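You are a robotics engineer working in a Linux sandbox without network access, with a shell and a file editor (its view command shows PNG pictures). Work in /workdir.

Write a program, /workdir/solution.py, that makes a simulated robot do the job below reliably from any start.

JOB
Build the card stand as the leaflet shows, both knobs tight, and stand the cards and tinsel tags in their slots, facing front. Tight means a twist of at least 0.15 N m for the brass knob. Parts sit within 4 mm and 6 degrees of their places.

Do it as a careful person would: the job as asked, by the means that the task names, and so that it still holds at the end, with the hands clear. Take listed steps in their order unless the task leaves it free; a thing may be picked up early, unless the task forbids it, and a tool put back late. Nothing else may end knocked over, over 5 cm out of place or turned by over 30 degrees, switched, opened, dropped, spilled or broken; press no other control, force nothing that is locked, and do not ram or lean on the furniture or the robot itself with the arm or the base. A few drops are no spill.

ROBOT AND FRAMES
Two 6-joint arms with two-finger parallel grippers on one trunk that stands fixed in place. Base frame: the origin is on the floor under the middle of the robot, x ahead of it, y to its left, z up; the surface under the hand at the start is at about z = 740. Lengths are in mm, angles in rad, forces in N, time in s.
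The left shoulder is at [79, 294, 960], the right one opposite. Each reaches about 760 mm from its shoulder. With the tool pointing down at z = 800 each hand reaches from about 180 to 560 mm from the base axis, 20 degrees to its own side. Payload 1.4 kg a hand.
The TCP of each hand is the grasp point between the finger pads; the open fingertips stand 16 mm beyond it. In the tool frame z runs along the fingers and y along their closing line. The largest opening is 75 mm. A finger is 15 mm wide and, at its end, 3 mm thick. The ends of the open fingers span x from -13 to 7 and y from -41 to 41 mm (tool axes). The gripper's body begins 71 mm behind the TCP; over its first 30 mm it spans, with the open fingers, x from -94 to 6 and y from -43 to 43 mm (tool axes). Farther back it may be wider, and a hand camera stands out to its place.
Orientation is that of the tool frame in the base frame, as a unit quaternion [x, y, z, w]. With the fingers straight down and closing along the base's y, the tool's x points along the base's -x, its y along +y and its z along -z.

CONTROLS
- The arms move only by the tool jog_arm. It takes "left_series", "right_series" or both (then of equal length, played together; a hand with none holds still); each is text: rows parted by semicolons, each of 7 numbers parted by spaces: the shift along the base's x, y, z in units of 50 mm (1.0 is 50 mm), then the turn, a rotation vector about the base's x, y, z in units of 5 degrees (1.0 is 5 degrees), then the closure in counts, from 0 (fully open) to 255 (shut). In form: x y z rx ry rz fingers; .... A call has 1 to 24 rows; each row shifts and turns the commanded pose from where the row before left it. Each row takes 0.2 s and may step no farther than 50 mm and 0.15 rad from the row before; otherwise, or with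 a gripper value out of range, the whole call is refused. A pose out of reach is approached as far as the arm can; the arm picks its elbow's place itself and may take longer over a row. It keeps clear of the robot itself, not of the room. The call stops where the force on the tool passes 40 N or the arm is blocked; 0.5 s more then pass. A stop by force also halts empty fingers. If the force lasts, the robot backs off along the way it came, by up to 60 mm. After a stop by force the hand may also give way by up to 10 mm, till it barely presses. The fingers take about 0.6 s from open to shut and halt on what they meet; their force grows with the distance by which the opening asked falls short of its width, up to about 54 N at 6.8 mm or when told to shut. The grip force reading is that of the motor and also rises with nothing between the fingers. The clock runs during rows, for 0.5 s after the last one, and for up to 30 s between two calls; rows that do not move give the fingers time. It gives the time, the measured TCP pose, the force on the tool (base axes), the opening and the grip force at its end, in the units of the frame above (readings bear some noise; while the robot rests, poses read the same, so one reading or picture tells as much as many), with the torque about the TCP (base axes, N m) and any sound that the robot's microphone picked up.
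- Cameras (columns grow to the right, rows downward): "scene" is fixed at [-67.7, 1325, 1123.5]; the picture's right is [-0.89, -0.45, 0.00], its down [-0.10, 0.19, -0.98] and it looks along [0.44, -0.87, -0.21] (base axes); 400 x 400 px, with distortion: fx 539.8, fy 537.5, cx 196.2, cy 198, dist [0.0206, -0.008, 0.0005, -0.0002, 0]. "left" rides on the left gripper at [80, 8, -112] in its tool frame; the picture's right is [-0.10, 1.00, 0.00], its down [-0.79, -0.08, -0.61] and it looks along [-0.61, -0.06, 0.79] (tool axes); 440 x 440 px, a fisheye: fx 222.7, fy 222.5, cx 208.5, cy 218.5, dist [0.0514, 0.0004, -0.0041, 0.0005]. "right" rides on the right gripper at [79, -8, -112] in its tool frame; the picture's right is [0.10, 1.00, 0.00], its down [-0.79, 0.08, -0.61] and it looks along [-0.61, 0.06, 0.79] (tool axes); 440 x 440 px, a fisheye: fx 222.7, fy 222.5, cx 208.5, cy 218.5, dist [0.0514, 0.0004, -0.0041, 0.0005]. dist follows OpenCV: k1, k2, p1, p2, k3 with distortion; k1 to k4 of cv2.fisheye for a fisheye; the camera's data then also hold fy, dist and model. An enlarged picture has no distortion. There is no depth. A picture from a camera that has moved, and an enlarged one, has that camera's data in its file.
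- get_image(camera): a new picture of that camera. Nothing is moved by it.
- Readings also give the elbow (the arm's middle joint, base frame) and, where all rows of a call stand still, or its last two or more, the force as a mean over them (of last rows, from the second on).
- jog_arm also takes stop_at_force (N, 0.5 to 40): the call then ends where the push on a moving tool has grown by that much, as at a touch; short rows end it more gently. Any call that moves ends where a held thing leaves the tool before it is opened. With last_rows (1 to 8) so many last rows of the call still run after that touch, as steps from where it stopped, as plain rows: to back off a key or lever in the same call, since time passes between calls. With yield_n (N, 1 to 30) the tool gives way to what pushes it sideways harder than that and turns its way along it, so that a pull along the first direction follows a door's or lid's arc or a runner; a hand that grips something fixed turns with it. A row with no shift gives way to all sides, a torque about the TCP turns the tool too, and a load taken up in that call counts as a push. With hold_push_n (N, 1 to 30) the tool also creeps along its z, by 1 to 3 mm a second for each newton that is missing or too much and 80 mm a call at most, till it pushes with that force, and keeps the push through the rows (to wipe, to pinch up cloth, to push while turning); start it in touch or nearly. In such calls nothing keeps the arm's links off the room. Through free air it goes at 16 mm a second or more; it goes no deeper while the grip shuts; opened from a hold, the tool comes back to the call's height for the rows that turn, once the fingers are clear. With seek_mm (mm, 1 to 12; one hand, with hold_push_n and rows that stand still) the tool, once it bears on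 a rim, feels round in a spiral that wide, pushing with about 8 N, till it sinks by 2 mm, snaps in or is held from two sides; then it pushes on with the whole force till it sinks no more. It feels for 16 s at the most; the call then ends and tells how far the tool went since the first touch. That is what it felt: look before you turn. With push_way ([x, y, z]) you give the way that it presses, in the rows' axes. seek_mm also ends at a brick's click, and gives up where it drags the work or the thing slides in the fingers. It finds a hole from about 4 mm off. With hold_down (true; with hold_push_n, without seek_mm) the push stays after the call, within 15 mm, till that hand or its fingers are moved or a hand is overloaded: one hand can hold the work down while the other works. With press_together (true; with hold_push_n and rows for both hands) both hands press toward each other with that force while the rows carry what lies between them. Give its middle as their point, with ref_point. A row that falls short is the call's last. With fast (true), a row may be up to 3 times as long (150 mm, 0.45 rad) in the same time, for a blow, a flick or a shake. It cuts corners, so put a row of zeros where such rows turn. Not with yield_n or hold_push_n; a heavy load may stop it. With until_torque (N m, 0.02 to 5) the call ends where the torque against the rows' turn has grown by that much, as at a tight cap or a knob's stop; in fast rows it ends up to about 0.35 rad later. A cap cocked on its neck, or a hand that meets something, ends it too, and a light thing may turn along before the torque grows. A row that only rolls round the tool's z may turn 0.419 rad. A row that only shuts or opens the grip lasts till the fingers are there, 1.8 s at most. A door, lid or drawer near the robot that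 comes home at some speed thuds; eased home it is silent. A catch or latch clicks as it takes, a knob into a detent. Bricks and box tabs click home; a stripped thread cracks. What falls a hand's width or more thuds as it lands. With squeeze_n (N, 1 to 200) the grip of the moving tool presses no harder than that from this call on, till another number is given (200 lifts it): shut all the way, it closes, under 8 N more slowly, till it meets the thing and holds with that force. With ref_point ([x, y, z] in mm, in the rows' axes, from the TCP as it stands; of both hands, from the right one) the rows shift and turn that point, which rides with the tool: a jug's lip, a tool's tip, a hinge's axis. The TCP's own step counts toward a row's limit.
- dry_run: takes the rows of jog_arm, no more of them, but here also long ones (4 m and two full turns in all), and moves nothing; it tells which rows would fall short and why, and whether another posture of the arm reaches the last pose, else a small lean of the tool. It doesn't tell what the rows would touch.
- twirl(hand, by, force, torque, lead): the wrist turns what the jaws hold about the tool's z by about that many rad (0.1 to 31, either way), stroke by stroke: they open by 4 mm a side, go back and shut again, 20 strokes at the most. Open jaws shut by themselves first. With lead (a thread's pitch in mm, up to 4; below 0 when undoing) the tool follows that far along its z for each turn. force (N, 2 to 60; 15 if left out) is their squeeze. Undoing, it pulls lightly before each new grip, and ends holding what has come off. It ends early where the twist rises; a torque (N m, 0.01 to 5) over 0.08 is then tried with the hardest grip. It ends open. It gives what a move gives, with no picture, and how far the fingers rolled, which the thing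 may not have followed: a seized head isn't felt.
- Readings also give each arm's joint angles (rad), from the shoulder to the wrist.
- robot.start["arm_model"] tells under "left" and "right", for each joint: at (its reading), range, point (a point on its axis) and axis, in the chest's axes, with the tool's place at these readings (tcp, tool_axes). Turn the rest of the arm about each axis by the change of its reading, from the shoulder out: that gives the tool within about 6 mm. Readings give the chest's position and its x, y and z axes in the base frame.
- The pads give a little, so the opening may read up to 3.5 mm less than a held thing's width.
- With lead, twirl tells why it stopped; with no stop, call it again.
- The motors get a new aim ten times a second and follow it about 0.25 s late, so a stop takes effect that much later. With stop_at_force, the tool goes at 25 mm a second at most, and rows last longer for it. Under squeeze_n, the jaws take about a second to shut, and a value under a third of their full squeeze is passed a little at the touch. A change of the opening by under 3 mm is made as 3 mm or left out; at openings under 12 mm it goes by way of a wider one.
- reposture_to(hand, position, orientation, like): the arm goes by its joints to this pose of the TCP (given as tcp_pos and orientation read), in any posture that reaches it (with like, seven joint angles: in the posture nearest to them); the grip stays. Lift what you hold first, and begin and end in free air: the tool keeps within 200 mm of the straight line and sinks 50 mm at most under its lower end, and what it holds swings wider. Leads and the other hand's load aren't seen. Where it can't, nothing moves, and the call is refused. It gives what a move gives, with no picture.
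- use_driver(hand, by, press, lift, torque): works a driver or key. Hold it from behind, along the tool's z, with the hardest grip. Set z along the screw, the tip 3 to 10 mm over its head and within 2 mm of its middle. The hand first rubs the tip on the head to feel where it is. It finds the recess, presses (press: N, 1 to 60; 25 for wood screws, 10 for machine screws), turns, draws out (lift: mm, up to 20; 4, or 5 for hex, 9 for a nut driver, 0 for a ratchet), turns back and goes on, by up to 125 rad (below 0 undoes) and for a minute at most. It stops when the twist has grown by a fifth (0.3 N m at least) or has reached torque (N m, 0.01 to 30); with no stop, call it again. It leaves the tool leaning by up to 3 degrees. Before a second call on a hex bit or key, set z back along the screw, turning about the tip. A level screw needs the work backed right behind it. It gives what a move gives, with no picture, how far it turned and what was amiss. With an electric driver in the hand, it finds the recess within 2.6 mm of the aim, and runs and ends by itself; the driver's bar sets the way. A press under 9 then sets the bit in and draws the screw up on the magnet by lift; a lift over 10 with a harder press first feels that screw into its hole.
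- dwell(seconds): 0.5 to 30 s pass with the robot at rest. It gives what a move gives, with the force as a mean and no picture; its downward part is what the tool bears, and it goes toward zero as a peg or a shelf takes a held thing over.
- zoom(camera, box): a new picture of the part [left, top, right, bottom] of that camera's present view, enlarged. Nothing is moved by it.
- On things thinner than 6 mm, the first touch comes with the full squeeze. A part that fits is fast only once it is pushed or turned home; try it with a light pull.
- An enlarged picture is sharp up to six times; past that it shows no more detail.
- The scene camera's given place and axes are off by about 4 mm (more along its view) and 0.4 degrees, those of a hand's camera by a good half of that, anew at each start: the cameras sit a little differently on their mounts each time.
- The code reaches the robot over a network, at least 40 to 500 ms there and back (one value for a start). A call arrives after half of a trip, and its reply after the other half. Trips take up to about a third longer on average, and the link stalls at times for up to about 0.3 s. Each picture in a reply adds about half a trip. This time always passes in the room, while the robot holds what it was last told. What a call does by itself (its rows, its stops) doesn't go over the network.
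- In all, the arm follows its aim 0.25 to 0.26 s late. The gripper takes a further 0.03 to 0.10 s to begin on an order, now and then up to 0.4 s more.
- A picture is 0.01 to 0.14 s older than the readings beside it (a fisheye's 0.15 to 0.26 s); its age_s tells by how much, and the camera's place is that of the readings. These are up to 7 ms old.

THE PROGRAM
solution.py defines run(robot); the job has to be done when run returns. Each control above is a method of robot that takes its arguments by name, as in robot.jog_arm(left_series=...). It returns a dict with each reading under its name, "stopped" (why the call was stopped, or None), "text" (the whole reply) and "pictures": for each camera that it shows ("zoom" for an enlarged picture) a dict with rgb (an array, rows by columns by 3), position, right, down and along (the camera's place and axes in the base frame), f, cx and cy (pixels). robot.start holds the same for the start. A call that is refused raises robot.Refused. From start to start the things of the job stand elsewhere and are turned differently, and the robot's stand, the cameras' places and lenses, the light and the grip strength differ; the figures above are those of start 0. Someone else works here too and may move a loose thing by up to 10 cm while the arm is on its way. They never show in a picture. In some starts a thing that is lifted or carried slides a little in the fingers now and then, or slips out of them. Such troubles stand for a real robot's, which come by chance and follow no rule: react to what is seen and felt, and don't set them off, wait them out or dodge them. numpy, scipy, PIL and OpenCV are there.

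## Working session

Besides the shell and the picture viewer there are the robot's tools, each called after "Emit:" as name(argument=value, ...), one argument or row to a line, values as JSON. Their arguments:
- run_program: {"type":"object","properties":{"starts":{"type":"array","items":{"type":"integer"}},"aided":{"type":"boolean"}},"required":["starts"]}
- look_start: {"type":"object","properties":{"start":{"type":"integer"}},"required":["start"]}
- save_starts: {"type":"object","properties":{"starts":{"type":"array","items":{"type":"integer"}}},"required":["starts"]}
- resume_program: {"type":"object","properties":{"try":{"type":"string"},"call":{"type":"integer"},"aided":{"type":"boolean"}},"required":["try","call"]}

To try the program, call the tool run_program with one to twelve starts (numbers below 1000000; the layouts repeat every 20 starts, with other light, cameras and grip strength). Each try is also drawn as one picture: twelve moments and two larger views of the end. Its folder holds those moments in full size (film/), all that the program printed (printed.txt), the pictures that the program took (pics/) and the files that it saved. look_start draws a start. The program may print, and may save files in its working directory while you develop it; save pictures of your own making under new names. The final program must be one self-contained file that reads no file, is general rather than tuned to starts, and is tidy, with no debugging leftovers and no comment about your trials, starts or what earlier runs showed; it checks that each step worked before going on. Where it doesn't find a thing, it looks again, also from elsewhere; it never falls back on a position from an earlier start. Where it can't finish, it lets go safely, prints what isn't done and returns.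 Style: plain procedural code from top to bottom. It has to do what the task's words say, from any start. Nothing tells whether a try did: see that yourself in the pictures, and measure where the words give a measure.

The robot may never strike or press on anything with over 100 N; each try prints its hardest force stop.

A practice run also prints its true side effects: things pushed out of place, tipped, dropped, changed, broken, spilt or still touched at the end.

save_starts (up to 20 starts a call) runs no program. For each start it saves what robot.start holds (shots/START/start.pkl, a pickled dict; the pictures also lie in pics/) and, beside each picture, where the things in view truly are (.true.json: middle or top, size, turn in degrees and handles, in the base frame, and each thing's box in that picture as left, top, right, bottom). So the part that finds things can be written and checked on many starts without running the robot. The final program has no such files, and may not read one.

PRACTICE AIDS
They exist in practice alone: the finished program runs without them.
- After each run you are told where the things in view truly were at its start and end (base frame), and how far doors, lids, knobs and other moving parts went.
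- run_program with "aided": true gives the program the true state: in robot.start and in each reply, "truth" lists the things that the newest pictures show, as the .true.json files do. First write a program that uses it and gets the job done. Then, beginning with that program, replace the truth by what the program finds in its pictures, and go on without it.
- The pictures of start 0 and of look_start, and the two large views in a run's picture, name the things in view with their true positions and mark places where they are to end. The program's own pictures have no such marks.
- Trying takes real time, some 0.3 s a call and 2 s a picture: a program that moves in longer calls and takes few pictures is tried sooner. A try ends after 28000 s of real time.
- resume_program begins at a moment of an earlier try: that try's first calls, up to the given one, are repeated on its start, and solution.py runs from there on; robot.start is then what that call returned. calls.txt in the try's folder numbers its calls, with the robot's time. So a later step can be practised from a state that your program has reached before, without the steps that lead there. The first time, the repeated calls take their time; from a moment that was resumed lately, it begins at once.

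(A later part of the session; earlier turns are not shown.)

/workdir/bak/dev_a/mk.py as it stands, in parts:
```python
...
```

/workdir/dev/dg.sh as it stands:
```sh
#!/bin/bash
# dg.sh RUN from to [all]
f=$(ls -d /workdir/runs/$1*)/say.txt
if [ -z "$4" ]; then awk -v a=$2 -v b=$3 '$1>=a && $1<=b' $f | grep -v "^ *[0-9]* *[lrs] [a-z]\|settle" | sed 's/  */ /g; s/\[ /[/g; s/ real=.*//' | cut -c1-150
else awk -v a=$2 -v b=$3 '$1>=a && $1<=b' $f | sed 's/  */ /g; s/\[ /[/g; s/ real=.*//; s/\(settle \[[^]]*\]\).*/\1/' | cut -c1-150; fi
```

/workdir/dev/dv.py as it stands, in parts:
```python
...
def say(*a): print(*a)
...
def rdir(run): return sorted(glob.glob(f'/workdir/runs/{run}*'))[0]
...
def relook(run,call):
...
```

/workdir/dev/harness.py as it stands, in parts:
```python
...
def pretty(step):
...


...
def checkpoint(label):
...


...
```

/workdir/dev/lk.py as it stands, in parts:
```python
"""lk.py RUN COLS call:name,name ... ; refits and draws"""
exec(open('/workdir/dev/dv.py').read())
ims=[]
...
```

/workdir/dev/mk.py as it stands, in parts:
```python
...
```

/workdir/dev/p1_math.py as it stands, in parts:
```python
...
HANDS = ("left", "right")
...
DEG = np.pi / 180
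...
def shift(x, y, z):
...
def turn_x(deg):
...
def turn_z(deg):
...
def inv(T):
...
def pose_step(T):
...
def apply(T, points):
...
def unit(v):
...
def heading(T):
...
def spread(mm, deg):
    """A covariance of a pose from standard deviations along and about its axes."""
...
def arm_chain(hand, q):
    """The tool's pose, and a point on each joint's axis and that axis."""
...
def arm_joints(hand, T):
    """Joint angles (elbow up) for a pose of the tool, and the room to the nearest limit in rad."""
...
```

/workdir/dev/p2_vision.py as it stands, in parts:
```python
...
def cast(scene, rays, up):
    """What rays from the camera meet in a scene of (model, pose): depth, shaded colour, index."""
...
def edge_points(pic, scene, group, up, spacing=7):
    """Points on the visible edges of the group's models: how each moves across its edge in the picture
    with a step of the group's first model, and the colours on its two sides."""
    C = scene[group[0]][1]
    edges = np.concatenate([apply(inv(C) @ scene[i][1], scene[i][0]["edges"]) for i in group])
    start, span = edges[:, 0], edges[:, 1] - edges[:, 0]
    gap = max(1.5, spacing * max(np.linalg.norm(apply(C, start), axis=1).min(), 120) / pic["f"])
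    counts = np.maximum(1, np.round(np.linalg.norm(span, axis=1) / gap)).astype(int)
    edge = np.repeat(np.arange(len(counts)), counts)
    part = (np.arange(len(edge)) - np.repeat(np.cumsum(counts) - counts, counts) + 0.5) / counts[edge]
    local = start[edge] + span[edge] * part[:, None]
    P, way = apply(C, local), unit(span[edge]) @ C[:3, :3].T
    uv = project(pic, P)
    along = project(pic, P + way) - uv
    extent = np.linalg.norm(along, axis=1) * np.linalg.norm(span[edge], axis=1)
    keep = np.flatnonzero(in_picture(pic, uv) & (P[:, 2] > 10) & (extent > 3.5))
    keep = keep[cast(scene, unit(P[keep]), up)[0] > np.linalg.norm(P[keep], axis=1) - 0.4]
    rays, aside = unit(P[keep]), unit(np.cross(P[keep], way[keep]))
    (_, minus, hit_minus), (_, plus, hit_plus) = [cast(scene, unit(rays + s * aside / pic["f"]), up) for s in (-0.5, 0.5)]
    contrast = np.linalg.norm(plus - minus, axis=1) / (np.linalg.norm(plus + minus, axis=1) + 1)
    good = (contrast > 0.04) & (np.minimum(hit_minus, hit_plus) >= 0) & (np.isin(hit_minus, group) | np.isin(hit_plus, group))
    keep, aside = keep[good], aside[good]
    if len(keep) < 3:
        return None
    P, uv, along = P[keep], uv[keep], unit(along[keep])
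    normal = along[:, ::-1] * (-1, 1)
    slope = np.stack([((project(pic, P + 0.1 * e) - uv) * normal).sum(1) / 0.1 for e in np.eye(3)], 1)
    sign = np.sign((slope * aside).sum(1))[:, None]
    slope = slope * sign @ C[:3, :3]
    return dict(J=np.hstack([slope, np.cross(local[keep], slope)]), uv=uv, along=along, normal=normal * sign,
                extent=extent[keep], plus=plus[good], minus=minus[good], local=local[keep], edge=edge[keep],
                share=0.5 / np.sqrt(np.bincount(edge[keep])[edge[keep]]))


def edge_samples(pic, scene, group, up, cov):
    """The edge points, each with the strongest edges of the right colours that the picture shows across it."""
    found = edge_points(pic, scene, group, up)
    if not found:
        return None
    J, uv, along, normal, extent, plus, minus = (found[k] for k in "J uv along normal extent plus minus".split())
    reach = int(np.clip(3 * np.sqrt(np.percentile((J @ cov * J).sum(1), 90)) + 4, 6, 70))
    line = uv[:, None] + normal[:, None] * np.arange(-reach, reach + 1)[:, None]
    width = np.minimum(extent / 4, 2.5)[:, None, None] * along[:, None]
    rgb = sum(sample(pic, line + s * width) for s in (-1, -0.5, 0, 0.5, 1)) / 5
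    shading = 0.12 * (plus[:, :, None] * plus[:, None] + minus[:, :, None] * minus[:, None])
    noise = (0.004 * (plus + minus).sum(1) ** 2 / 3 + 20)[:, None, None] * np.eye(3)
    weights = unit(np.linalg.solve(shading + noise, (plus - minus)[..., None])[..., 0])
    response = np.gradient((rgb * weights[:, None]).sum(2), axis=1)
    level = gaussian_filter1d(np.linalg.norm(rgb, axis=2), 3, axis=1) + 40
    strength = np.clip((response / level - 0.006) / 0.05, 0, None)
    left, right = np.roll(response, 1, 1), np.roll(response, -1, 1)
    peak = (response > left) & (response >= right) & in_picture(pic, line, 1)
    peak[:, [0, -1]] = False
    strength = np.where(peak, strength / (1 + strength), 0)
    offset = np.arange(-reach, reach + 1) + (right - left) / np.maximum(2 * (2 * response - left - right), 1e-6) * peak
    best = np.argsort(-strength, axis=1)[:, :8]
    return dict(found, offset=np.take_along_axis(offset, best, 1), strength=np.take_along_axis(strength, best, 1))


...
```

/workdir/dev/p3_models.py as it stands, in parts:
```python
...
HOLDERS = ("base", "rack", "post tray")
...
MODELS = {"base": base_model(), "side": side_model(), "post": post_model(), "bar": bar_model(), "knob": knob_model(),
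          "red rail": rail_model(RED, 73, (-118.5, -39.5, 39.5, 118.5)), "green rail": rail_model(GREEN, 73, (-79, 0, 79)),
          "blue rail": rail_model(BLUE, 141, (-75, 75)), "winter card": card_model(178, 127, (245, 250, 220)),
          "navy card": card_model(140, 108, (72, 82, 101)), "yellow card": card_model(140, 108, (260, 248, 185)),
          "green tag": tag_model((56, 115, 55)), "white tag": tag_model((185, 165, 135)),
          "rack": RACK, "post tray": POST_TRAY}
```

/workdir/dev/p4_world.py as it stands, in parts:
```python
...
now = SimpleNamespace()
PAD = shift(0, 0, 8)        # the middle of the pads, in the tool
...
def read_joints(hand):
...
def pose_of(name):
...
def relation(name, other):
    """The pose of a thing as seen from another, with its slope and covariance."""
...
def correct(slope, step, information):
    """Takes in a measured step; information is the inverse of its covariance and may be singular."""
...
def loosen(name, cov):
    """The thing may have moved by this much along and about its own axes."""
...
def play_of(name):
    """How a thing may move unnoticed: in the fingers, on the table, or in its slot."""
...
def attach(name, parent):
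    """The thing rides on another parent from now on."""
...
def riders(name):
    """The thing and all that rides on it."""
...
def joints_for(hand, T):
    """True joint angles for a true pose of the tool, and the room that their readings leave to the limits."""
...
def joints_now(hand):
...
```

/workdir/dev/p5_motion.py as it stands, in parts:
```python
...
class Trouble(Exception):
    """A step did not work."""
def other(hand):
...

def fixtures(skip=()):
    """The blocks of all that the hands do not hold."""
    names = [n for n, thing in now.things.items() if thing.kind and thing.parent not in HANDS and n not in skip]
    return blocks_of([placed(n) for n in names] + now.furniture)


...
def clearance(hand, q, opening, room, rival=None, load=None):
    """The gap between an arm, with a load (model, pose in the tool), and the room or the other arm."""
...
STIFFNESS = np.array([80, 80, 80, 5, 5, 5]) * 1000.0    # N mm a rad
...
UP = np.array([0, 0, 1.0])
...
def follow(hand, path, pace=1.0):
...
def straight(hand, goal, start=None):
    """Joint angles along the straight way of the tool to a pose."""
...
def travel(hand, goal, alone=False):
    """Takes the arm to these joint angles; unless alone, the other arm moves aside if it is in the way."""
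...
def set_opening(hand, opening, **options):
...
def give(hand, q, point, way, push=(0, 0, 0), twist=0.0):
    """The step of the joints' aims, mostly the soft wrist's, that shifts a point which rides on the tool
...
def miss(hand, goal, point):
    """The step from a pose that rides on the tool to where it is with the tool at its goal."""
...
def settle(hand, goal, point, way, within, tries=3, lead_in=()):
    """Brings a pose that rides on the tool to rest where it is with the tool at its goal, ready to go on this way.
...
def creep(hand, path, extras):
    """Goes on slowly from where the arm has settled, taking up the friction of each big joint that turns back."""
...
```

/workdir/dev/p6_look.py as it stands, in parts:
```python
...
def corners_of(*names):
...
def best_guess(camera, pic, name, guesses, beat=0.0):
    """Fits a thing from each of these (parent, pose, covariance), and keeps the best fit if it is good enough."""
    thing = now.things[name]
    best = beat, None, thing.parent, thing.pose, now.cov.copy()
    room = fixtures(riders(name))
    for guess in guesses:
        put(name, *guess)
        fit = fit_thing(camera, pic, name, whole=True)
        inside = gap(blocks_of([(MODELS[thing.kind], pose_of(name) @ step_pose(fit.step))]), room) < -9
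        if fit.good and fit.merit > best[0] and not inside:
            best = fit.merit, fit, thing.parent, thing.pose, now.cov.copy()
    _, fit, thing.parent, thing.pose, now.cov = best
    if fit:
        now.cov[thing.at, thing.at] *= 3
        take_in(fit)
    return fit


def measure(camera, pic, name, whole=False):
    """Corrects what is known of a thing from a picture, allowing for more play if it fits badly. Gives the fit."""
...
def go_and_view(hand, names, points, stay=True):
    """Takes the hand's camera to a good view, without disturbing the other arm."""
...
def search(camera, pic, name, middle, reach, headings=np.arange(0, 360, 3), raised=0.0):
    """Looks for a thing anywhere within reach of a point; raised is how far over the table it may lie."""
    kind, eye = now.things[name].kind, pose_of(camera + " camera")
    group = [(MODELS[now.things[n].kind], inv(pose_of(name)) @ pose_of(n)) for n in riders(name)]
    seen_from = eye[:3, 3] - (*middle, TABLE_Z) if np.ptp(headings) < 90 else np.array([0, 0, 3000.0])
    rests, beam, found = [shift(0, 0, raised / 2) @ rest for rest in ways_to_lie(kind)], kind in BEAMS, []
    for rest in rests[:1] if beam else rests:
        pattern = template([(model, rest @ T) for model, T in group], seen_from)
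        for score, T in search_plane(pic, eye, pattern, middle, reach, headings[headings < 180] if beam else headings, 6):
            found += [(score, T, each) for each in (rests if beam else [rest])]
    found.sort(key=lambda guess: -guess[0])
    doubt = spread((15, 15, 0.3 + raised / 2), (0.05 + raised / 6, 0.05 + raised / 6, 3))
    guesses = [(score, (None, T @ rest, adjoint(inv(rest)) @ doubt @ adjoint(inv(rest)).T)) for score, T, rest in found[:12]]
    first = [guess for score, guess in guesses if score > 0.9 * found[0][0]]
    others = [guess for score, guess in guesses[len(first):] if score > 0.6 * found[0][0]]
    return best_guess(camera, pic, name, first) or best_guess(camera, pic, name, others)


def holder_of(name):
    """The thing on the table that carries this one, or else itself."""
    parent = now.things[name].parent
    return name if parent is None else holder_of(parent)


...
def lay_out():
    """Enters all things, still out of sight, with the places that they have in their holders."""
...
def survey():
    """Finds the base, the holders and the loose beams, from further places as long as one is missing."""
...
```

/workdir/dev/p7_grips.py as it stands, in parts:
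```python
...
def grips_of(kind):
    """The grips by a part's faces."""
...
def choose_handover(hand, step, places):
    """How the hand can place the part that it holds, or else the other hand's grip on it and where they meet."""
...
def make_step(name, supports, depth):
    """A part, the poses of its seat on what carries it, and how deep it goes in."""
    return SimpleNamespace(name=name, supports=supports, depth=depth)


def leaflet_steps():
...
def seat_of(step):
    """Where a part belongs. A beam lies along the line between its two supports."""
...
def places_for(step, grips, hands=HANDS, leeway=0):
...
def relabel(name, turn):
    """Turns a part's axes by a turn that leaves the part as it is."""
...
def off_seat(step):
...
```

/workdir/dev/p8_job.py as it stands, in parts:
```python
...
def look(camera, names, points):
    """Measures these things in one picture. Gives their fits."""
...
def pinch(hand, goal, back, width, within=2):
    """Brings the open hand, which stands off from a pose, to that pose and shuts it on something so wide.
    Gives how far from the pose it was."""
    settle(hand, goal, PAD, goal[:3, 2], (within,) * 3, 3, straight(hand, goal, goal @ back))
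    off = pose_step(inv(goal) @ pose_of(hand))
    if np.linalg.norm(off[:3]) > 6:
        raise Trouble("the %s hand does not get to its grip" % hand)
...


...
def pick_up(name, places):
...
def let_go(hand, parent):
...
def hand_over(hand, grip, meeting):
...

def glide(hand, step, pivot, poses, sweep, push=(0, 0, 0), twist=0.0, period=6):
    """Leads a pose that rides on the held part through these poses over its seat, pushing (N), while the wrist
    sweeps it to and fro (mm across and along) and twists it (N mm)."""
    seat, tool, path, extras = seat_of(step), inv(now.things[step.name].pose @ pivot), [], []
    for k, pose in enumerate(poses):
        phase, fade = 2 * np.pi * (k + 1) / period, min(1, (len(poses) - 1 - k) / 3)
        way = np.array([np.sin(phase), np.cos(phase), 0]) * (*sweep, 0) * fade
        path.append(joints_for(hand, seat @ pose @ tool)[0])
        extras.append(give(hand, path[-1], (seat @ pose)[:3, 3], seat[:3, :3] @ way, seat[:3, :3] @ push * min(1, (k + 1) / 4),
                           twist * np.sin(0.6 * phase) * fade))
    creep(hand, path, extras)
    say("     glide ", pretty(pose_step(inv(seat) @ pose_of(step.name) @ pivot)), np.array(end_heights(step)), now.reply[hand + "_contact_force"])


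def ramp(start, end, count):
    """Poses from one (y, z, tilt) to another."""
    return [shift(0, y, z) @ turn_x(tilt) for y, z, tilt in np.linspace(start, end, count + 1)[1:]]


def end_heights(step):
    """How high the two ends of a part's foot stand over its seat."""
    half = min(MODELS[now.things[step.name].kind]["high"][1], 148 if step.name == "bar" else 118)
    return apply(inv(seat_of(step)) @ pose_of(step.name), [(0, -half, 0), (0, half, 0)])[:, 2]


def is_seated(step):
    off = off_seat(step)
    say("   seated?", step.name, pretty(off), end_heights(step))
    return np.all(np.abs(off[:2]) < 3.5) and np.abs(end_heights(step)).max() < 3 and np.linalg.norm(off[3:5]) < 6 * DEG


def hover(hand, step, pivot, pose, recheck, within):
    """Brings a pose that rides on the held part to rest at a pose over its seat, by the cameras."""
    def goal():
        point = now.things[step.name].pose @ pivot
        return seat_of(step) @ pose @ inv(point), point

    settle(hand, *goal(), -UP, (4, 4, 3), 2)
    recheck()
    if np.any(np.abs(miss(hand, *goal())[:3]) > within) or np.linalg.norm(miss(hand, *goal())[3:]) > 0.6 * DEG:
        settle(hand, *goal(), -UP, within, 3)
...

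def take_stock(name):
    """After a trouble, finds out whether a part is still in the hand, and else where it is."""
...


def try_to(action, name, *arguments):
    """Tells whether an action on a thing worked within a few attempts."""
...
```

```bash
cd /workdir/dev; python3 - <<'E'
s=open('p2_vision.py').read()
old=s[s.index("    (_, minus, hit_minus), (_, plus, hit_plus)"):s.index("    keep, aside = keep[good], aside[good]")]
new='''    (depth_minus, minus, hit_minus), (depth_plus, plus, hit_plus) = [cast(scene, unit(rays + s * aside / pic["f"]), up) for s in (-0.5, 0.5)]
    contrast = np.linalg.norm(plus - minus, axis=1) / (np.linalg.norm(plus + minus, axis=1) + 1)
    unsure = (hit_minus != hit_plus) & ((contrast < 0.06) | (np.abs(depth_plus - depth_minus) > 220))
    good = ((contrast > 0.04) | unsure) & (np.isin(hit_minus, group) | np.isin(hit_plus, group))
'''
s=s.replace(old,new)
s=s.replace('''plus=plus[good], minus=minus[good], local=local[keep], edge=edge[keep],''','''plus=plus[good], minus=minus[good], unsure=unsure[good], local=local[keep],''')
s=s.replace('''    with a step of the group's first model, and the colours on its two sides."""''','''    with a step of the group's first model, the colours on its two sides, and whether these are unsure."""''')
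s=s.replace('''    response = np.gradient((rgb * weights[:, None]).sum(2), axis=1)
''','''    change = np.gradient(rgb, axis=1)
    response = np.where(found["unsure"][:, None], np.linalg.norm(change, axis=2), (change * weights[:, None]).sum(2))
''')
open('p2_vision.py','w').write(s)
s=open('p6_look.py').read()
s=s.replace('''    room = fixtures(riders(name))
    for guess in guesses:''','''    room = fixtures(riders(name), now.furniture[:1])
    for guess in guesses:''')
s=s.replace('''    return best_guess(camera, pic, name, first) or best_guess(camera, pic, name, others)''','''    return best_guess(camera, pic, name, [(None, pose_of(name), play_of(name))] + first) or best_guess(camera, pic, name, others)''')
open('p6_look.py','w').write(s)
s=open('p5_motion.py').read()
s=s.replace('''def fixtures(skip=()):''','''def fixtures(skip=(), furniture=None):''').replace("for n in names] + now.furniture)","for n in names] + (furniture or now.furniture))")
open('p5_motion.py','w').write(s)
E
grep -n '"edge"\]' *.py; cat > reg.py <<'E'
"""reg.py RUN [from to]: refits what say.txt lists, old vs new"""
exec(open('/workdir/dev/dv.py').read())
import re,collections
run=sys.argv[1]; a,b=(int(v) for v in sys.argv[2:4]) if len(sys.argv)>3 else (0,9999)
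S=collections.defaultdict(list); last=None
for l in open(rdir(run)+'/say.txt'):
    m=re.match(r' *(\d+) +([lrs]) (.{11}) m(\S+) w *(\S+) c(\S+) \[(.*)\]',l)
    if not m or not a<=int(m[1])<=b: continue
    c,n=int(m[1]),m[3].strip()
    if c!=last: camera,pic=relook(run,c); last=c
    f=measure(camera,pic,n,whole=n in HOLDERS and now.things[n].kind!='base')
    old=np.array([float(v) for v in m[7].replace('|',' ').split()])
    S[now.things[n].kind].append((float(m[4]),f.matched,float(m[5]),f.weight,'BAD' in l,not f.good,np.linalg.norm(old[:3]-f.step[:3])))
for k,v in S.items(): v=np.array(v,float); print('%-11s n%3d m %.2f>%.2f w %.0f>%.0f bad %.2f>%.2f dstep %.2f'%(k,len(v),*v.mean(0)),'max %.1f'%v[:,6].max())
E
python3 reg.py 023_start5 110 305 | grep -v slid;  K=0.8 python3 lk.py 023_start2 3 256:post_0,base 257:post_0,base 258:post_0
```

```text
side        n 20 m 0.69>0.75 w 11>11 bad 0.15>0.15 dstep 0.11 max 1.0
green rail  n  3 m 0.88>0.88 w 45>45 bad 0.00>0.00 dstep 0.09 max 0.2
base        n 27 m 0.60>0.60 w 40>20 bad 0.19>0.19 dstep 0.23 max 1.4
blue rail   n  8 m 0.88>0.90 w 40>42 bad 0.00>0.00 dstep 0.28 max 1.3
post tray   n  2 m 0.73>0.83 w 31>31 bad 0.00>0.00 dstep 0.44 max 0.5
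post        n 70 m 0.41>0.62 w 4>7 bad 0.47>0.33 dstep 0.76 max 9.5
bar         n 26 m 0.88>0.92 w 30>31 bad 0.00>0.00 dstep 0.30 max 1.4
256 left post 0 m0.97 w6.0 c0.94 [  3.9  -0.1  -0.1 | -0.1  -0.8  -0.0] sd [  3.9   0.5   2.4 |  0.3   1.4   0.7]
256 left base m0.52 w5.9 c0.56 [ -1.5   1.3  -0.4 |  0.1   0.1   0.2] sd [  0.8   0.5   0.9 |  0.2   0.2   0.3]
257 right post 0 m0.85 w9.1 c0.64 [  5.5  -0.8  -3.9 | -0.2  -0.3  -0.6] sd [  0.4   2.0   1.1 |  0.7   0.4   0.7]
257 right base m0.81 w28.1 c0.40 [ -1.3   1.0   0.7 |  0.1   0.2  -0.0] sd [  0.5   0.7   0.7 |  0.2   0.2   0.2]
258 left post 0 m0.98 w9.0 c0.79 [ -1.7  -0.1  -4.3 |  0.0   1.6   0.0] sd [  7.7   0.8   0.7 |  0.3   2.9   0.9]
```

View /workdir/pics/a.png

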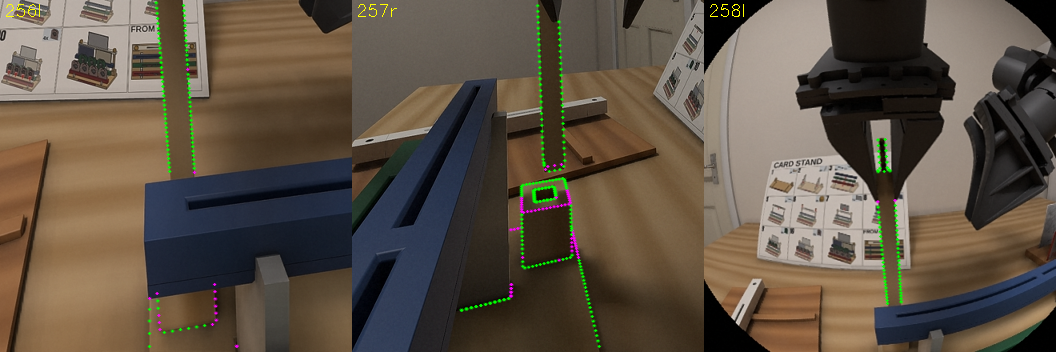

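```bash
cd /workdir/dev; python3 - <<'E'
s=open('p8_job.py').read()
a=s.index("def glide(hand"); b=s.index("def take_stock")
new='''def glide(hand, step, pivot, poses, sweep, push=(0, 0, 0), twist=0.0, period=6):
    """Leads a pose that rides on the held part through these poses over its seat, pushing (N), while the wrist
    sweeps it to and fro in turning directions (mm across and along) and twists it (N mm)."""
    seat, tool, path, extras = seat_of(step) @ step.aside, inv(now.things[step.name].pose @ pivot), [], []
    for k, pose in enumerate(poses):
        phase, fade = 2 * np.pi * (k + 1) / period, min(1, (len(poses) - 1 - k) / 3)
        way = np.array([np.sin(phase), np.sin(0.75 * phase), 0]) * (*sweep, 0) * fade
        path.append(joints_for(hand, seat @ pose @ tool)[0])
        extras.append(give(hand, path[-1], (seat @ pose)[:3, 3], seat[:3, :3] @ way, seat[:3, :3] @ push * min(1, (k + 1) / 4),
                           twist * np.sin(0.6 * phase) * fade))
    creep(hand, path, extras)
    say("     glide ", pretty(pose_step(inv(seat_of(step)) @ pose_of(step.name) @ pivot)), np.array(end_heights(step)), now.reply[hand + "_contact_force"])


def ramp(start, end, count):
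    """Poses from one (y, z, tilt) to another."""
    return [shift(0, y, z) @ turn_x(tilt) for y, z, tilt in np.linspace(start, end, count + 1)[1:]]


def lower(hand, step, top, bottom, rows, sweep, **options):
    """Lowers the upright part between two heights over its seat. Gives the height of its higher end."""
    glide(hand, step, np.eye(4), ramp((0, top, 0), (0, bottom, 0), rows), sweep, **options)
    return end_heights(step).max()


def end_heights(step):
    """How high the two ends of a part's foot stand over its seat."""
    half = min(MODELS[now.things[step.name].kind]["high"][1], 148 if step.name == "bar" else 118)
    return apply(inv(seat_of(step)) @ pose_of(step.name), [(0, -half, 0), (0, half, 0)])[:, 2]


def is_seated(step, height=2.8):
    off = off_seat(step)
    say("   seated?", step.name, pretty(off), end_heights(step))
    return np.all(np.abs(off[:2]) < 3.5) and np.abs(end_heights(step)).max() < height and np.linalg.norm(off[3:5]) < 6 * DEG


def hover(hand, step, pivot, pose, recheck, within):
    """Brings a pose that rides on the held part to rest at a pose over its seat, by the cameras if recheck is given."""
    def goal():
        point = now.things[step.name].pose @ pivot
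        return seat_of(step) @ step.aside @ pose @ inv(point), point

    if recheck:
        settle(hand, *goal(), -UP, (4, 4, 3), 2)
        recheck()
    if np.any(np.abs(miss(hand, *goal())[:3]) > within) or np.linalg.norm(miss(hand, *goal())[3:]) > 0.6 * DEG:
        settle(hand, *goal(), -UP, within, 3)


def slot_in(hand, step, recheck):
    """Dips one corner of a flat part into its slot, slides it to the slot's end, and rights the part."""
    half, rim = MODELS[now.things[step.name].kind]["high"][1], step.depth
    end = np.sign(apply(inv(seat_of(step)), arm_chain(hand, joints_now(hand))[1][4])[1])
    corner, tilt, inset, wall = shift(0, end * half, 0), -end * min(4.5, np.degrees(5 / half)), end * (half - 4), end * (half + 1.5)
    hover(hand, step, corner, shift(0, inset, rim + 4) @ turn_x(tilt), recheck, (1.2, 2, 1.5))
    glide(hand, step, corner, ramp((inset, rim + 3, tilt), (inset, rim - 7.5, tilt), 23), (5, 1))
    if end_heights(step).min() > rim - 2.5:
        return False
    for push, deep in ((0.7, rim - 8.5), (1.5, rim - 9.5)):
        poses = ramp((inset, deep + 1, tilt), (wall, deep, tilt), 6) + ramp((wall, deep, tilt), (wall, deep, 0), 12)
        glide(hand, step, corner, poses, (2.5, 1), (0, end * push, 0), period=4)
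        if end_heights(step).max() < rim - 2.5:
            lower(hand, step, deep, -1.5, 8, (2.5, 2), period=4)
            return True
        if end * off_seat(step)[1] > 5:
            break
    return False


def lay_in(hand, step, recheck):
    """Lowers a rail into the notches of the sides, feeling to and fro for them."""
    rim = step.depth
    hover(hand, step, np.eye(4), shift(0, 0, rim + 4), recheck, (1, 0.9, 2.5))
    glide(hand, step, np.eye(4), ramp((0, rim + 3, 0), (0, 10, 0), 6) + ramp((0, 10, 0), (0, 1, 0), 18), (4.5, 1), twist=90)
    return end_heights(step).max() < 7.5 and lower(hand, step, 1, -3, 12, (2.5, 5), period=4) < 3.5


def drop_in(hand, step, recheck):
    """Lowers a post into its socket, feeling round for it."""
    rim = step.depth
    hover(hand, step, np.eye(4), shift(0, 0, rim + 3), recheck, (0.8, 0.8, 2))
    if lower(hand, step, rim + 2, rim - 6, 8, (0, 0)) > rim - 3 and lower(hand, step, rim - 6, rim - 8, 24, (12, 12)) > rim - 4:
        return False
    return lower(hand, step, rim - 7, -1, 18, (2, 2), period=4) < 9


def thread_on(hand, step, recheck):
    """Lowers the bar over both studs, feeling round for them."""
    rim = step.depth
    hover(hand, step, np.eye(4), shift(0, 0, rim + 3), recheck, (0.8, 0.8, 2))
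    if lower(hand, step, rim + 2, rim - 6, 8, (0, 0)) > rim - 3 and lower(hand, step, rim - 6, rim - 8, 24, (13, 13), twist=200) > rim - 4:
        return False
    return lower(hand, step, rim - 7, -2, 18, (1.5, 1.5), period=4) < 7


def come_over(hand, step):
    """Brings the held part over its seat and the other hand's camera to a view of both.
    Gives the tool's pose there, and a function that measures them with both cameras."""
    name, watcher = step.name, other(hand)
    thing, supports = now.things[name], [n for n, _ in step.supports]
    above = seat_of(step) @ shift(0, 0, step.depth + 22) @ inv(thing.pose)
    travel(hand, joints_for(hand, above)[0])
    low, high = MODELS[thing.kind]["low"], MODELS[thing.kind]["high"]
    points = apply(seat_of(step), list(product((-15, 15), (low[1] - 12, high[1] + 12), (-10, step.depth + 25 + min(high[2], 100)))))
    landmarks = ["bar"] + supports if thing.kind == "knob" else supports
    go_and_view(watcher, [name] + landmarks, points)

    def recheck():
        fits = np.array([[fit.good for fit in look(camera, landmarks + [name], points)] for camera in (hand, watcher)])
        if not fits[:, -1].any():
            raise Trouble("the %s is not seen" % name)
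        if not fits[:, :-1].any():
            raise Trouble("the place for the %s is not seen" % name)

    recheck()
    return above, recheck


def spiral(k):
    """The k-th of some small shifts that spread evenly round the origin."""
    return turn_z(137.5 * k) @ shift(0.55 * np.sqrt(k), 0, 0) @ turn_z(-137.5 * k)


def insert(hand, step):
    name, kind = step.name, now.things[step.name].kind
    above, recheck = come_over(hand, step)
    way_in = lay_in if kind.endswith("rail") else {"post": drop_in, "bar": thread_on}.get(kind, slot_in)
    for attempt in range(7):
        step.aside = spiral(attempt)
        down = way_in(hand, step, recheck if attempt % 2 == 0 else None)
        loosen(name, play_of(name) / 4)
        if down:
            recheck()
            if is_seated(step, max(3.5, step.depth / 3)):
                break
        follow(hand, straight(hand, above @ inv(now.things[name].pose @ shift(0, 0, 0)) @ now.things[name].pose), 0.3)
    else:
        raise Trouble("the %s does not go in" % name)
    let_go(hand, step.supports[0][0] if len(step.supports) == 1 else "base")
    loosen(name, play_of(name))
    inspect(step, other(hand))


def inspect(step, hand):
    """Makes sure by this hand's camera, or else from other places, that a part sits in its seat, and takes that in."""
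    name = step.name
    points, names = corners_of(name), [n for n, _ in step.supports] + [name]
    for attempt in range(3):
        if attempt:
            go_and_view(hand, names, points, False)
        if look(hand, names, points)[-1].good and is_seated(step):
            play = spread((0.8, 0.8, 0.3), (0.2 if len(step.supports) > 1 else 1.5, 3, 2))
            return correct(relation(name, now.things[name].parent)[1], -off_seat(step), np.linalg.inv(play))
        loosen(name, play_of(name))
    raise Trouble("the %s does not sit right" % name)


# ---------------------------------------------------------------- screwing a knob on
# The top bar is too high for a hand that points straight down, so the slanted hand circles round the stud.

def round_stud(step, grip, angle, height):
    """The tool's pose in a grip on a knob that is turned so far and stands so high over its seat."""
    return seat_of(step) @ shift(0, 0, height) @ turn_z(angle) @ grip


def stroke_range(hand, step, grip):
    """The angles between which the hand can circle."""
    room, ends = fixtures([step.name]), []
    for way in (5, -5):
        angle = 0
        while abs(angle) < 90:
            q, margin = joints_for(hand, round_stud(step, grip, angle + way, 0))
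            if min(margin, joints_for(hand, round_stud(step, grip, angle + way, step.depth))[1]) < 0.1 or clearance(hand, q, 44, room) < 1:
                break
            angle += way
        ends.append(angle)
    return ends


def circle(hand, step, grip, start, end, height, **options):
    """Takes the hand round the stud. Gives the twist that its last joint then bears (N m)."""
    angles = np.interp(np.linspace(0, 1, 3 + int(abs(end - start) / 7))[1:], (0, 0.1, 0.85, 1), (0, 0.06, 0.92, 1)) * (end - start) + start
    path = [joints_for(hand, round_stud(step, grip, angle, height))[0] for angle in angles]
    creep(hand, path, np.zeros(len(path)))
    return (arm_joints(hand, now.arms[hand].aim)[0] - read_joints(hand))[5] * STIFFNESS[5] / 1000


def screw_on(hand, step):
    pass


# ---------------------------------------------------------------- one step of the leaflet

def do_step(step):
    name = step.name
    if holder_of(name) == "base" and is_seated(step):
        return
    places = places_for(step, grips_of(now.things[name].kind))
    hand = now.things[name].parent if now.things[name].parent in HANDS else pick_up(name, places)
    for _ in range(4):
        place, grip, meeting = choose_handover(hand, step, places)
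        if place:
            break
        hand = hand_over(hand, grip, meeting)
    else:
        raise Trouble("no way to place the " + name)
    relabel(name, inv(place.twin))
    (screw_on if now.things[name].kind == "knob" else insert)(hand, step)


'''
new=new.replace("above @ inv(now.things[name].pose @ shift(0, 0, 0)) @ now.things[name].pose","above")
s=s[:a]+new+s[b:]
s=s.replace('''    settle(hand, goal, PAD, goal[:3, 2], (within,) * 3, 3, straight(hand, goal, goal @ back))
''','''    settle(hand, goal @ back, PAD, goal[:3, 2], (6,) * 3, 2)
    settle(hand, goal, PAD, goal[:3, 2], (within,) * 3, 3, straight(hand, goal, goal @ back))
''')
open('p8_job.py','w').write(s)
s=open('p7_grips.py').read()
s=s.replace("supports=supports, depth=depth)","supports=supports, depth=depth, aside=np.eye(4))")
open('p7_grips.py','w').write(s)
s=open('p6_look.py').read()
s=s.replace('''    """The thing on the table that carries this one, or else itself."""
    parent = now.things[name].parent
    return name if parent is None else holder_of(parent)''','''    """The thing on the table, or the hand, that carries this one; or else itself."""
    parent = None if name in HANDS else now.things[name].parent
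    return name if parent is None else holder_of(parent)''')
open('p6_look.py','w').write(s)
E
cat > x1.py <<'E'
def screw_on(hand, step):
    checkpoint("screw "+hand)
    name=step.name
    above, recheck = come_over(hand, step)
    rim=step.depth
    grip=inv(now.things[name].pose)
    first,last=stroke_range(hand,step,grip); say("range",first,last, "z",grip[:3,2])
    hover(hand, step, np.eye(4), shift(0, 0, rim + 3), recheck, (0.6, 0.6, 2))
    checkpoint("over stud")
    h=lower(hand, step, rim + 2, rim - 7, 10, (0, 0))
    recheck(); say("off",pretty(off_seat(step)))
    h=off_seat(step)[2]
    start=0
    for k in range(14):
        tw=circle(hand,step,grip,start,last,h-2)
        T=inv(seat_of(step))@pose_of(hand)@inv(grip)
        say("stroke",k,"twist %.2f"%tw,T[:3,3],"ang %.1f"%heading(T),now.reply[hand+"_wrist_torque"],now.reply[hand+"_contact_force"],now.reply[hand+"_width"],now.reply[hand+"_grip_force"], now.reply["text"].split("\n")[-1][:100] if "sound" in now.reply["text"] else "")
        if k==0:
            recheck(); checkpoint("first stroke")
            attach(name,step.supports[0][0]); now.arms[hand].held=None
        set_opening(hand,44)
        circle(hand,step,grip,last,first,h)
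        loosen(name,spread((1,1,1),0.5))
        if k%2==0:
            f=look(other(hand),["bar",name],corners_of(name)+[[0,0,20],[0,0,-20]]*4)[-1]
            say("knob at",off_seat(step)[:3]); h=off_seat(step)[2]
            if not f.good: break
        settle(hand,round_stud(step,grip,first,h),PAD,-UP,(2,2,2),2)
        set_opening(hand,0,squeeze_n=12)
        start=first
    set_opening(hand,44)
    raise SystemError("knob")

def experiment():
    lay_out(); survey()
    home = pose_of("rack"); y=pose_of("base")[1,3]
    assert try_to(draw_base, "base")
    steps=leaflet_steps()
    if y>60 or y<-40:
        for k in (5,6,7,8,9): assert try_to(do_step, steps[k].name, steps[k])
    else:
        for k in (1,0,2,3,4): assert try_to(do_step, steps[k].name, steps[k])
        checkpoint("rack")
        assert try_to(slide_rack, "rack", shift(min(0, 245 - home[0, 3]), 0, 0) @ home)
        for st in steps[11:]: try_to(do_step, st.name, st)
E
python3 mk.py x1.py
```

```text
2063 lines
```

Emit:
run_program(
  starts=[2,5,8],
  aided=true,
)

```text
start 2: the program ran to its end; ended at 441 s after 213 calls; force stops 0; side effects: none; picture: runs/024_start2/film.png
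truly, at the start (base frame, mm): stand base middle [552.0, -75.0, 768.0], turned -93.0 degrees; stepped side middle [393.0, -438.0, 804.0], turned -90.0 degrees; stepped side middle [473.0, -438.0, 804.0], turned -90.0 degrees; red rail middle [520.0, 253.0, 770.0], turned 11.0 degrees; green rail middle [492.0, 442.0, 759.0], turned 159.0 degrees; blue rail middle [530.0, 202.0, 770.0], turned 11.0 degrees; post middle [357.0, 4.0, 753.0], turned 95.0 degrees; post middle [401.0, 8.0, 753.0], turned 95.0 degrees; top bar middle [510.0, 304.0, 767.0], turned 11.0 degrees; tinsel tag middle [414.0, -315.0, 795.0], turned -90.0 degrees; tinsel tag middle [456.0, -315.0, 795.0], turned -90.0 degrees; tinsel tag middle [542.0, -315.0, 795.0], turned -90.0 degrees; tinsel tag middle [628.0, -315.0, 795.0], turned -90.0 degrees; tinsel tag middle [370.0, -315.0, 795.0], turned -90.0 degrees; tinsel tag middle [500.0, -315.0, 795.0], turned -90.0 degrees; tinsel tag middle [585.0, -315.0, 795.0], turned -90.0 degrees
truly, at the end (base frame, mm): stand base middle [487.0, -70.0, 768.0], turned -90.0 degrees; stepped side middle [393.0, -438.0, 804.0], turned -90.0 degrees; stepped side middle [473.0, -438.0, 804.0], turned -90.0 degrees; red rail middle [520.0, 253.0, 770.0], turned 11.0 degrees; green rail middle [492.0, 442.0, 759.0], turned 159.0 degrees; blue rail middle [530.0, 202.0, 770.0], turned 11.0 degrees; post middle [552.0, 78.0, 865.0], turned -90.0 degrees; post middle [554.0, -217.0, 865.0], turned -90.0 degrees; top bar middle [564.0, -68.0, 773.0], turned -67.0 degrees; tinsel tag middle [414.0, -315.0, 795.0], turned -90.0 degrees; tinsel tag middle [456.0, -315.0, 795.0], turned -90.0 degrees; tinsel tag middle [542.0, -315.0, 795.0], turned -90.0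 degrees; tinsel tag middle [628.0, -315.0, 795.0], turned -90.0 degrees; tinsel tag middle [370.0, -315.0, 795.0], turned -90.0 degrees; tinsel tag middle [500.0, -315.0, 795.0], turned -90.0 degrees; tinsel tag middle [585.0, -315.0, 795.0], turned -90.0 degrees
post 0: the post 0 is not where it was
post 1: the left hand does not get to its grip
post 1: the left hand does not get to its grip
bar: no free way for the right arm
inner(*a, **k)
  File "solution.py", line 1873, in do_step
    (screw_on if now.things[name].kind == "knob" else insert)(hand, step)
    ~~~~~~~~~~~~~~~~~~~~~~~~~~~~~~~~~~~~~~~~~~~~~~~~~~~~~~~~~^^^^^^^^^^^^
  File "solution.py", line 2050, in screw_on
    raise SystemError("knob")
SystemError: knob

start 5: the program ran to its end; ended at 416 s after 166 calls; force stops 0; side effects: none; picture: runs/024_start5/film.png
truly, at the start (base frame, mm): stand base middle [424.0, 97.0, 768.0], turned -89.0 degrees; stepped side middle [232.0, -286.0, 804.0], turned -91.0 degrees; stepped side middle [312.0, -288.0, 804.0], turned -91.0 degrees; red rail middle [364.0, 405.0, 770.0], turned 2.0 degrees; green rail middle [360.0, 509.0, 770.0], turned 2.0 degrees; blue rail middle [366.0, 353.0, 770.0], turned 2.0 degrees; post middle [233.0, 131.0, 753.0], turned 84.0 degrees; post middle [277.0, 126.0, 753.0], turned 84.0 degrees; top bar middle [362.0, 457.0, 767.0], turned 2.0 degrees; tinsel tag middle [254.0, -164.0, 795.0], turned -91.0 degrees; tinsel tag middle [297.0, -164.0, 795.0], turned -91.0 degrees; tinsel tag middle [383.0, -166.0, 795.0], turned -91.0 degrees; tinsel tag middle [469.0, -167.0, 795.0], turned -91.0 degrees; tinsel tag middle [211.0, -163.0, 795.0], turned -91.0 degrees; tinsel tag middle [340.0, -165.0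, 795.0], turned -91.0 degrees; tinsel tag middle [426.0, -166.0, 795.0], turned -91.0 degrees
truly, at the end (base frame, mm): stand base middle [424.0, 97.0, 768.0], turned -89.0 degrees; stepped side middle [232.0, -286.0, 804.0], turned -91.0 degrees; stepped side middle [312.0, -288.0, 804.0], turned -91.0 degrees; red rail middle [364.0, 405.0, 770.0], turned 2.0 degrees; green rail middle [360.0, 509.0, 770.0], turned 2.0 degrees; blue rail middle [366.0, 353.0, 770.0], turned 2.0 degrees; post middle [487.0, 247.0, 865.0], turned 1.0 degrees; post middle [494.0, -49.0, 865.0], turned -89.0 degrees; top bar middle [362.0, 457.0, 767.0], turned 2.0 degrees; tinsel tag middle [254.0, -164.0, 795.0], turned -91.0 degrees; tinsel tag middle [297.0, -164.0, 795.0], turned -91.0 degrees; tinsel tag middle [383.0, -166.0, 795.0], turned -91.0 degrees; tinsel tag middle [469.0, -167.0, 795.0], turned -91.0 degrees; tinsel tag middle [211.0, -163.0, 795.0], turned -91.0 degrees; tinsel tag middle [340.0, -165.0, 795.0], turned -91.0 degrees; tinsel tag middle [426.0, -166.0, 795.0], turned -91.0 degrees
post 0: a pose is out of reach
post 0: the post 0 does not go in
post 1: stopped in row 4 (left hand): the held thing left the tool; the commanded pose is now the measured one
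bar: no grip on the bar
bar: no grip on the bar
bar: no grip on the bar
bar: no grip on the bar
ent call last):
  File "solution.py", line 2006, in run
    experiment()
    ~~~~~~~~~~^^
  File "solution.py", line 2058, in experiment
    for k in (5,6,7,8,9): assert try_to(do_step, steps[k].name, steps[k])
                                 ~~~~~~^^^^^^^^^^^^^^^^^^^^^^^^^^^^^^^^^^
AssertionError

start 8: the program ran to its end; ended at 287 s after 135 calls; force stops 0; side effects: share rail green is still touched; picture: runs/024_start8/film.png
truly, at the start (base frame, mm): stand base middle [506.0, 44.0, 768.0], turned -97.0 degrees; stepped side middle [354.0, -331.0, 804.0], turned -92.0 degrees; stepped side middle [434.0, -333.0, 804.0], turned -92.0 degrees; red rail middle [460.0, 348.0, 770.0], turned -5.0 degrees; green rail middle [505.0, 513.0, 751.0], turned 169.0 degrees; blue rail middle [455.0, 297.0, 770.0], turned -5.0 degrees; post middle [304.0, 104.0, 753.0], turned 85.0 degrees; post middle [347.0, 101.0, 753.0], turned 85.0 degrees; top bar middle [464.0, 400.0, 767.0], turned -5.0 degrees; tinsel tag middle [378.0, -208.0, 795.0], turned -92.0 degrees; tinsel tag middle [420.0, -210.0, 795.0], turned -92.0 degrees; tinsel tag middle [506.0, -212.0, 795.0], turned -92.0 degrees; tinsel tag middle [592.0, -214.0, 795.0], turned -92.0 degrees; tinsel tag middle [334.0, -207.0, 795.0], turned -92.0 degrees; tinsel tag middle [464.0, -211.0, 795.0], turned -92.0 degrees; tinsel tag middle [549.0, -213.0, 795.0], turned -92.0 degrees
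truly, at the end (base frame, mm): stand base middle [473.0, 42.0, 768.0], turned -90.0 degrees; stepped side middle [455.0, 161.0, 806.0], turned 0.0 degrees; stepped side middle [454.0, -75.0, 806.0], turned 0.0 degrees; red rail middle [414.0, 43.0, 787.0], turned -90.0 degrees; green rail middle [404.0, -93.0, 946.0], turned -106.0 degrees; blue rail middle [455.0, 297.0, 770.0], turned -5.0 degrees; post middle [304.0, 104.0, 753.0], turned 85.0 degrees; post middle [347.0, 101.0, 753.0], turned 85.0 degrees; top bar middle [464.0, 400.0, 767.0], turned -5.0 degrees; tinsel tag middle [378.0, -208.0, 795.0], turned -92.0 degrees; tinsel tag middle [420.0, -210.0, 795.0], turned -92.0 degrees; tinsel tag middle [506.0, -212.0, 795.0], turned -92.0 degrees; tinsel tag middle [592.0, -214.0, 795.0], turned -92.0 degrees; tinsel tag middle [334.0, -207.0, 795.0], turned -92.0 degrees; tinsel tag middle [464.0, -211.0, 795.0], turned -92.0 degrees; tinsel tag middle [549.0, -213.0, 795.0], turned -92.0 degrees
green rail: no free way for the right arm
green rail: no free way for the right arm
green rail: no free way for the right arm
green rail: no free way for the right arm
ent call last):
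  File "solution.py", line 2006, in run
    experiment()
    ~~~~~~~~~~^^
  File "solution.py", line 2060, in experiment
    for k in (1,0,2,3,4): assert try_to(do_step, steps[k].name, steps[k])
                                 ~~~~~~^^^^^^^^^^^^^^^^^^^^^^^^^^^^^^^^^^
AssertionError
```

```bash
cd /workdir/dev; ./dg.sh 024_start2 31 297 | head -90
```

```text
 31 refind base
 33 refind post tray
 34 == do_step post 0 t=58
 37 TROUBLE post 0 the post 0 is not where it was
 37 refind post 0
 39 == do_step post 0 t=70
 41 close_on right post 0 pad [0. 5. 110.] z [0. -1. -0.]
 45 hand_over right
 49 close_on left post 0 pad [0. 0. 150.] z [0.7 -0. -0.7]
 54 == insert left post 0 t=104
 65 glide [-0.6 0.8 26.7 | 0.1 -0.0 -0.1] [26.7 26.7] [1.2, -1.2, 3.9]
 66 glide [12.2 0.5 12.1 | 0.1 -2.3 0.1] [12. 12.1] [-1.0, 0.3, 5.3]
 71 glide [-1.2 0.0 26.6 | 0.0 0.3 -0.1] [26.6 26.6] [0.9, 0.5, 1.0]
 72 glide [16.9 -4.0 25.3 | -0.6 -3.3 0.2] [25.4 25.2] [0.3, -0.8, 7.9]
 79 glide [0.0 -0.2 24.8 | -0.0 0.1 -0.1] [24.8 24.8] [2.2, -1.3, 0.8]
 80 glide [0.3 0.4 4.6 | -0.1 -0.3 0.0] [4.6 4.6] [-0.4, -0.1, 0.6]
 82 seated? post 0 [0.1 0.0 4.8 | -0.1 -0.1 -0.2] [4.8 4.7]
 86 seated? post 0 [0.4 0.2 0.0 | -1.3 0.3 -0.4] [0.2 -0.1]
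 86 == do_step post 1 t=171
 89 close_on left post 1 pad [0. 5. 150.] z [0. -1. 0.]
 96 TROUBLE post 1 the left hand does not get to its grip
 96 refind post 1
 97 == do_step post 1 t=195
 99 close_on left post 1 pad [0. 5. 110.] z [0. -1. 0.]
 107 TROUBLE post 1 the left hand does not get to its grip
 107 refind post 1
 109 == do_step post 1 t=221
 111 close_on left post 1 pad [0. 5. 110.] z [0. -1. 0.]
 117 == insert left post 1 t=239
 126 glide [-0.9 -0.2 22.1 | 0.1 0.3 -0.1] [22.1 22.1] [-4.9, 5.0, 0.1]
 127 glide [-0.5 -1.1 6.2 | -0.2 -0.1 -0.5] [6.3 6.2] [-1.9, 4.0, 4.0]
 129 seated? post 1 [0.5 -0.3 6.1 | -0.1 -0.3 -0.3] [6.1 6.1]
 133 seated? post 1 [0.6 -0.1 6.1 | -0.1 0.4 0.1] [6.1 6. ]
 135 seated? post 1 [1.3 0.2 0.5 | -0.1 -0.3 0.1] [0.5 0.5]
 135 == do_step bar t=269
 135 refind bar
 140 close_on left bar pad [0. 0. 8.1] z [0. 0. -1.]
 146 hand_over left
 150 slid bar
 150 close_on right bar pad [0. -30. 10.] z [-1. 0.3 -0. ]
 156 == insert right bar t=321
 156 TROUBLE bar no free way for the right arm
 157 refind base
 159 == do_step bar t=328
 159 == insert right bar t=328
 166 slid bar
 167 slid bar
 169 glide [-0.8 0.5 26.8 | -0.1 0.1 0.1] [27.2 26.5] [0.3, -0.6, 1.7]
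 170 glide [0.6 -1.8 19.7 | -0.1 0.0 -0.1] [19.8 19.5] [0.9, -0.4, -0.6]
 171 glide [0.9 -1.2 3.2 | 0.6 -0.5 0.1] [1.8 4.7] [0.2, -1.0, 0.4]
 173 seated? bar [4.2 -1.3 4.0 | 0.7 -0.4 2.1] [2.1 5.9]
 176 glide [-0.9 -0.3 27.5 | -0.2 0.1 -0.1] [28.1 26.8] [-0.6, -0.3, 1.6]
 177 glide [-1.3 -1.0 18.8 | -0.0 0.3 0.1] [18.9 18.7] [-2.3, -2.1, 0.5]
 178 glide [-1.2 0.1 0.0 | -0.3 0.4 0.2] [0.7 -0.6] [-0.7, -0.6, 0.8]
 180 seated? bar [-1.1 -1.8 1.3 | -0.2 0.4 4.6] [1.7 0.8]
 184 seated? bar [0.5 -1.8 0.3 | -0.1 0.9 5.3] [0.6 0.1]
 184 == do_step knob 0 t=387
 187 close_on left knob 0 pad [0. 0. 17.] z [0. -0.7 -0.7]
 192 == screw left t=409
 196 range 0 0 z [0.7 0.1 -0.7]
 203 == over stud t=432
 204 glide [5.0 -2.8 12.5 | -0.8 -2.0 0.1] [12.7 12.3] [2.4, -1.8, 7.2]
 206 off [1.0 -3.2 15.0 | -1.1 -2.5 0.2]
 207 stroke 0 twist 0.04 [-2.6 -0.6 13.9] ang -0.3 [0.03, -0.1, -0.01] [-6.2, 4.3, 0.4] 23.8 51.2 
 209 == first stroke t=436
 212 knob at [-2.7 0.5 14.9]
 213 Traceback (most recent call last):
 213 == end t=441
```

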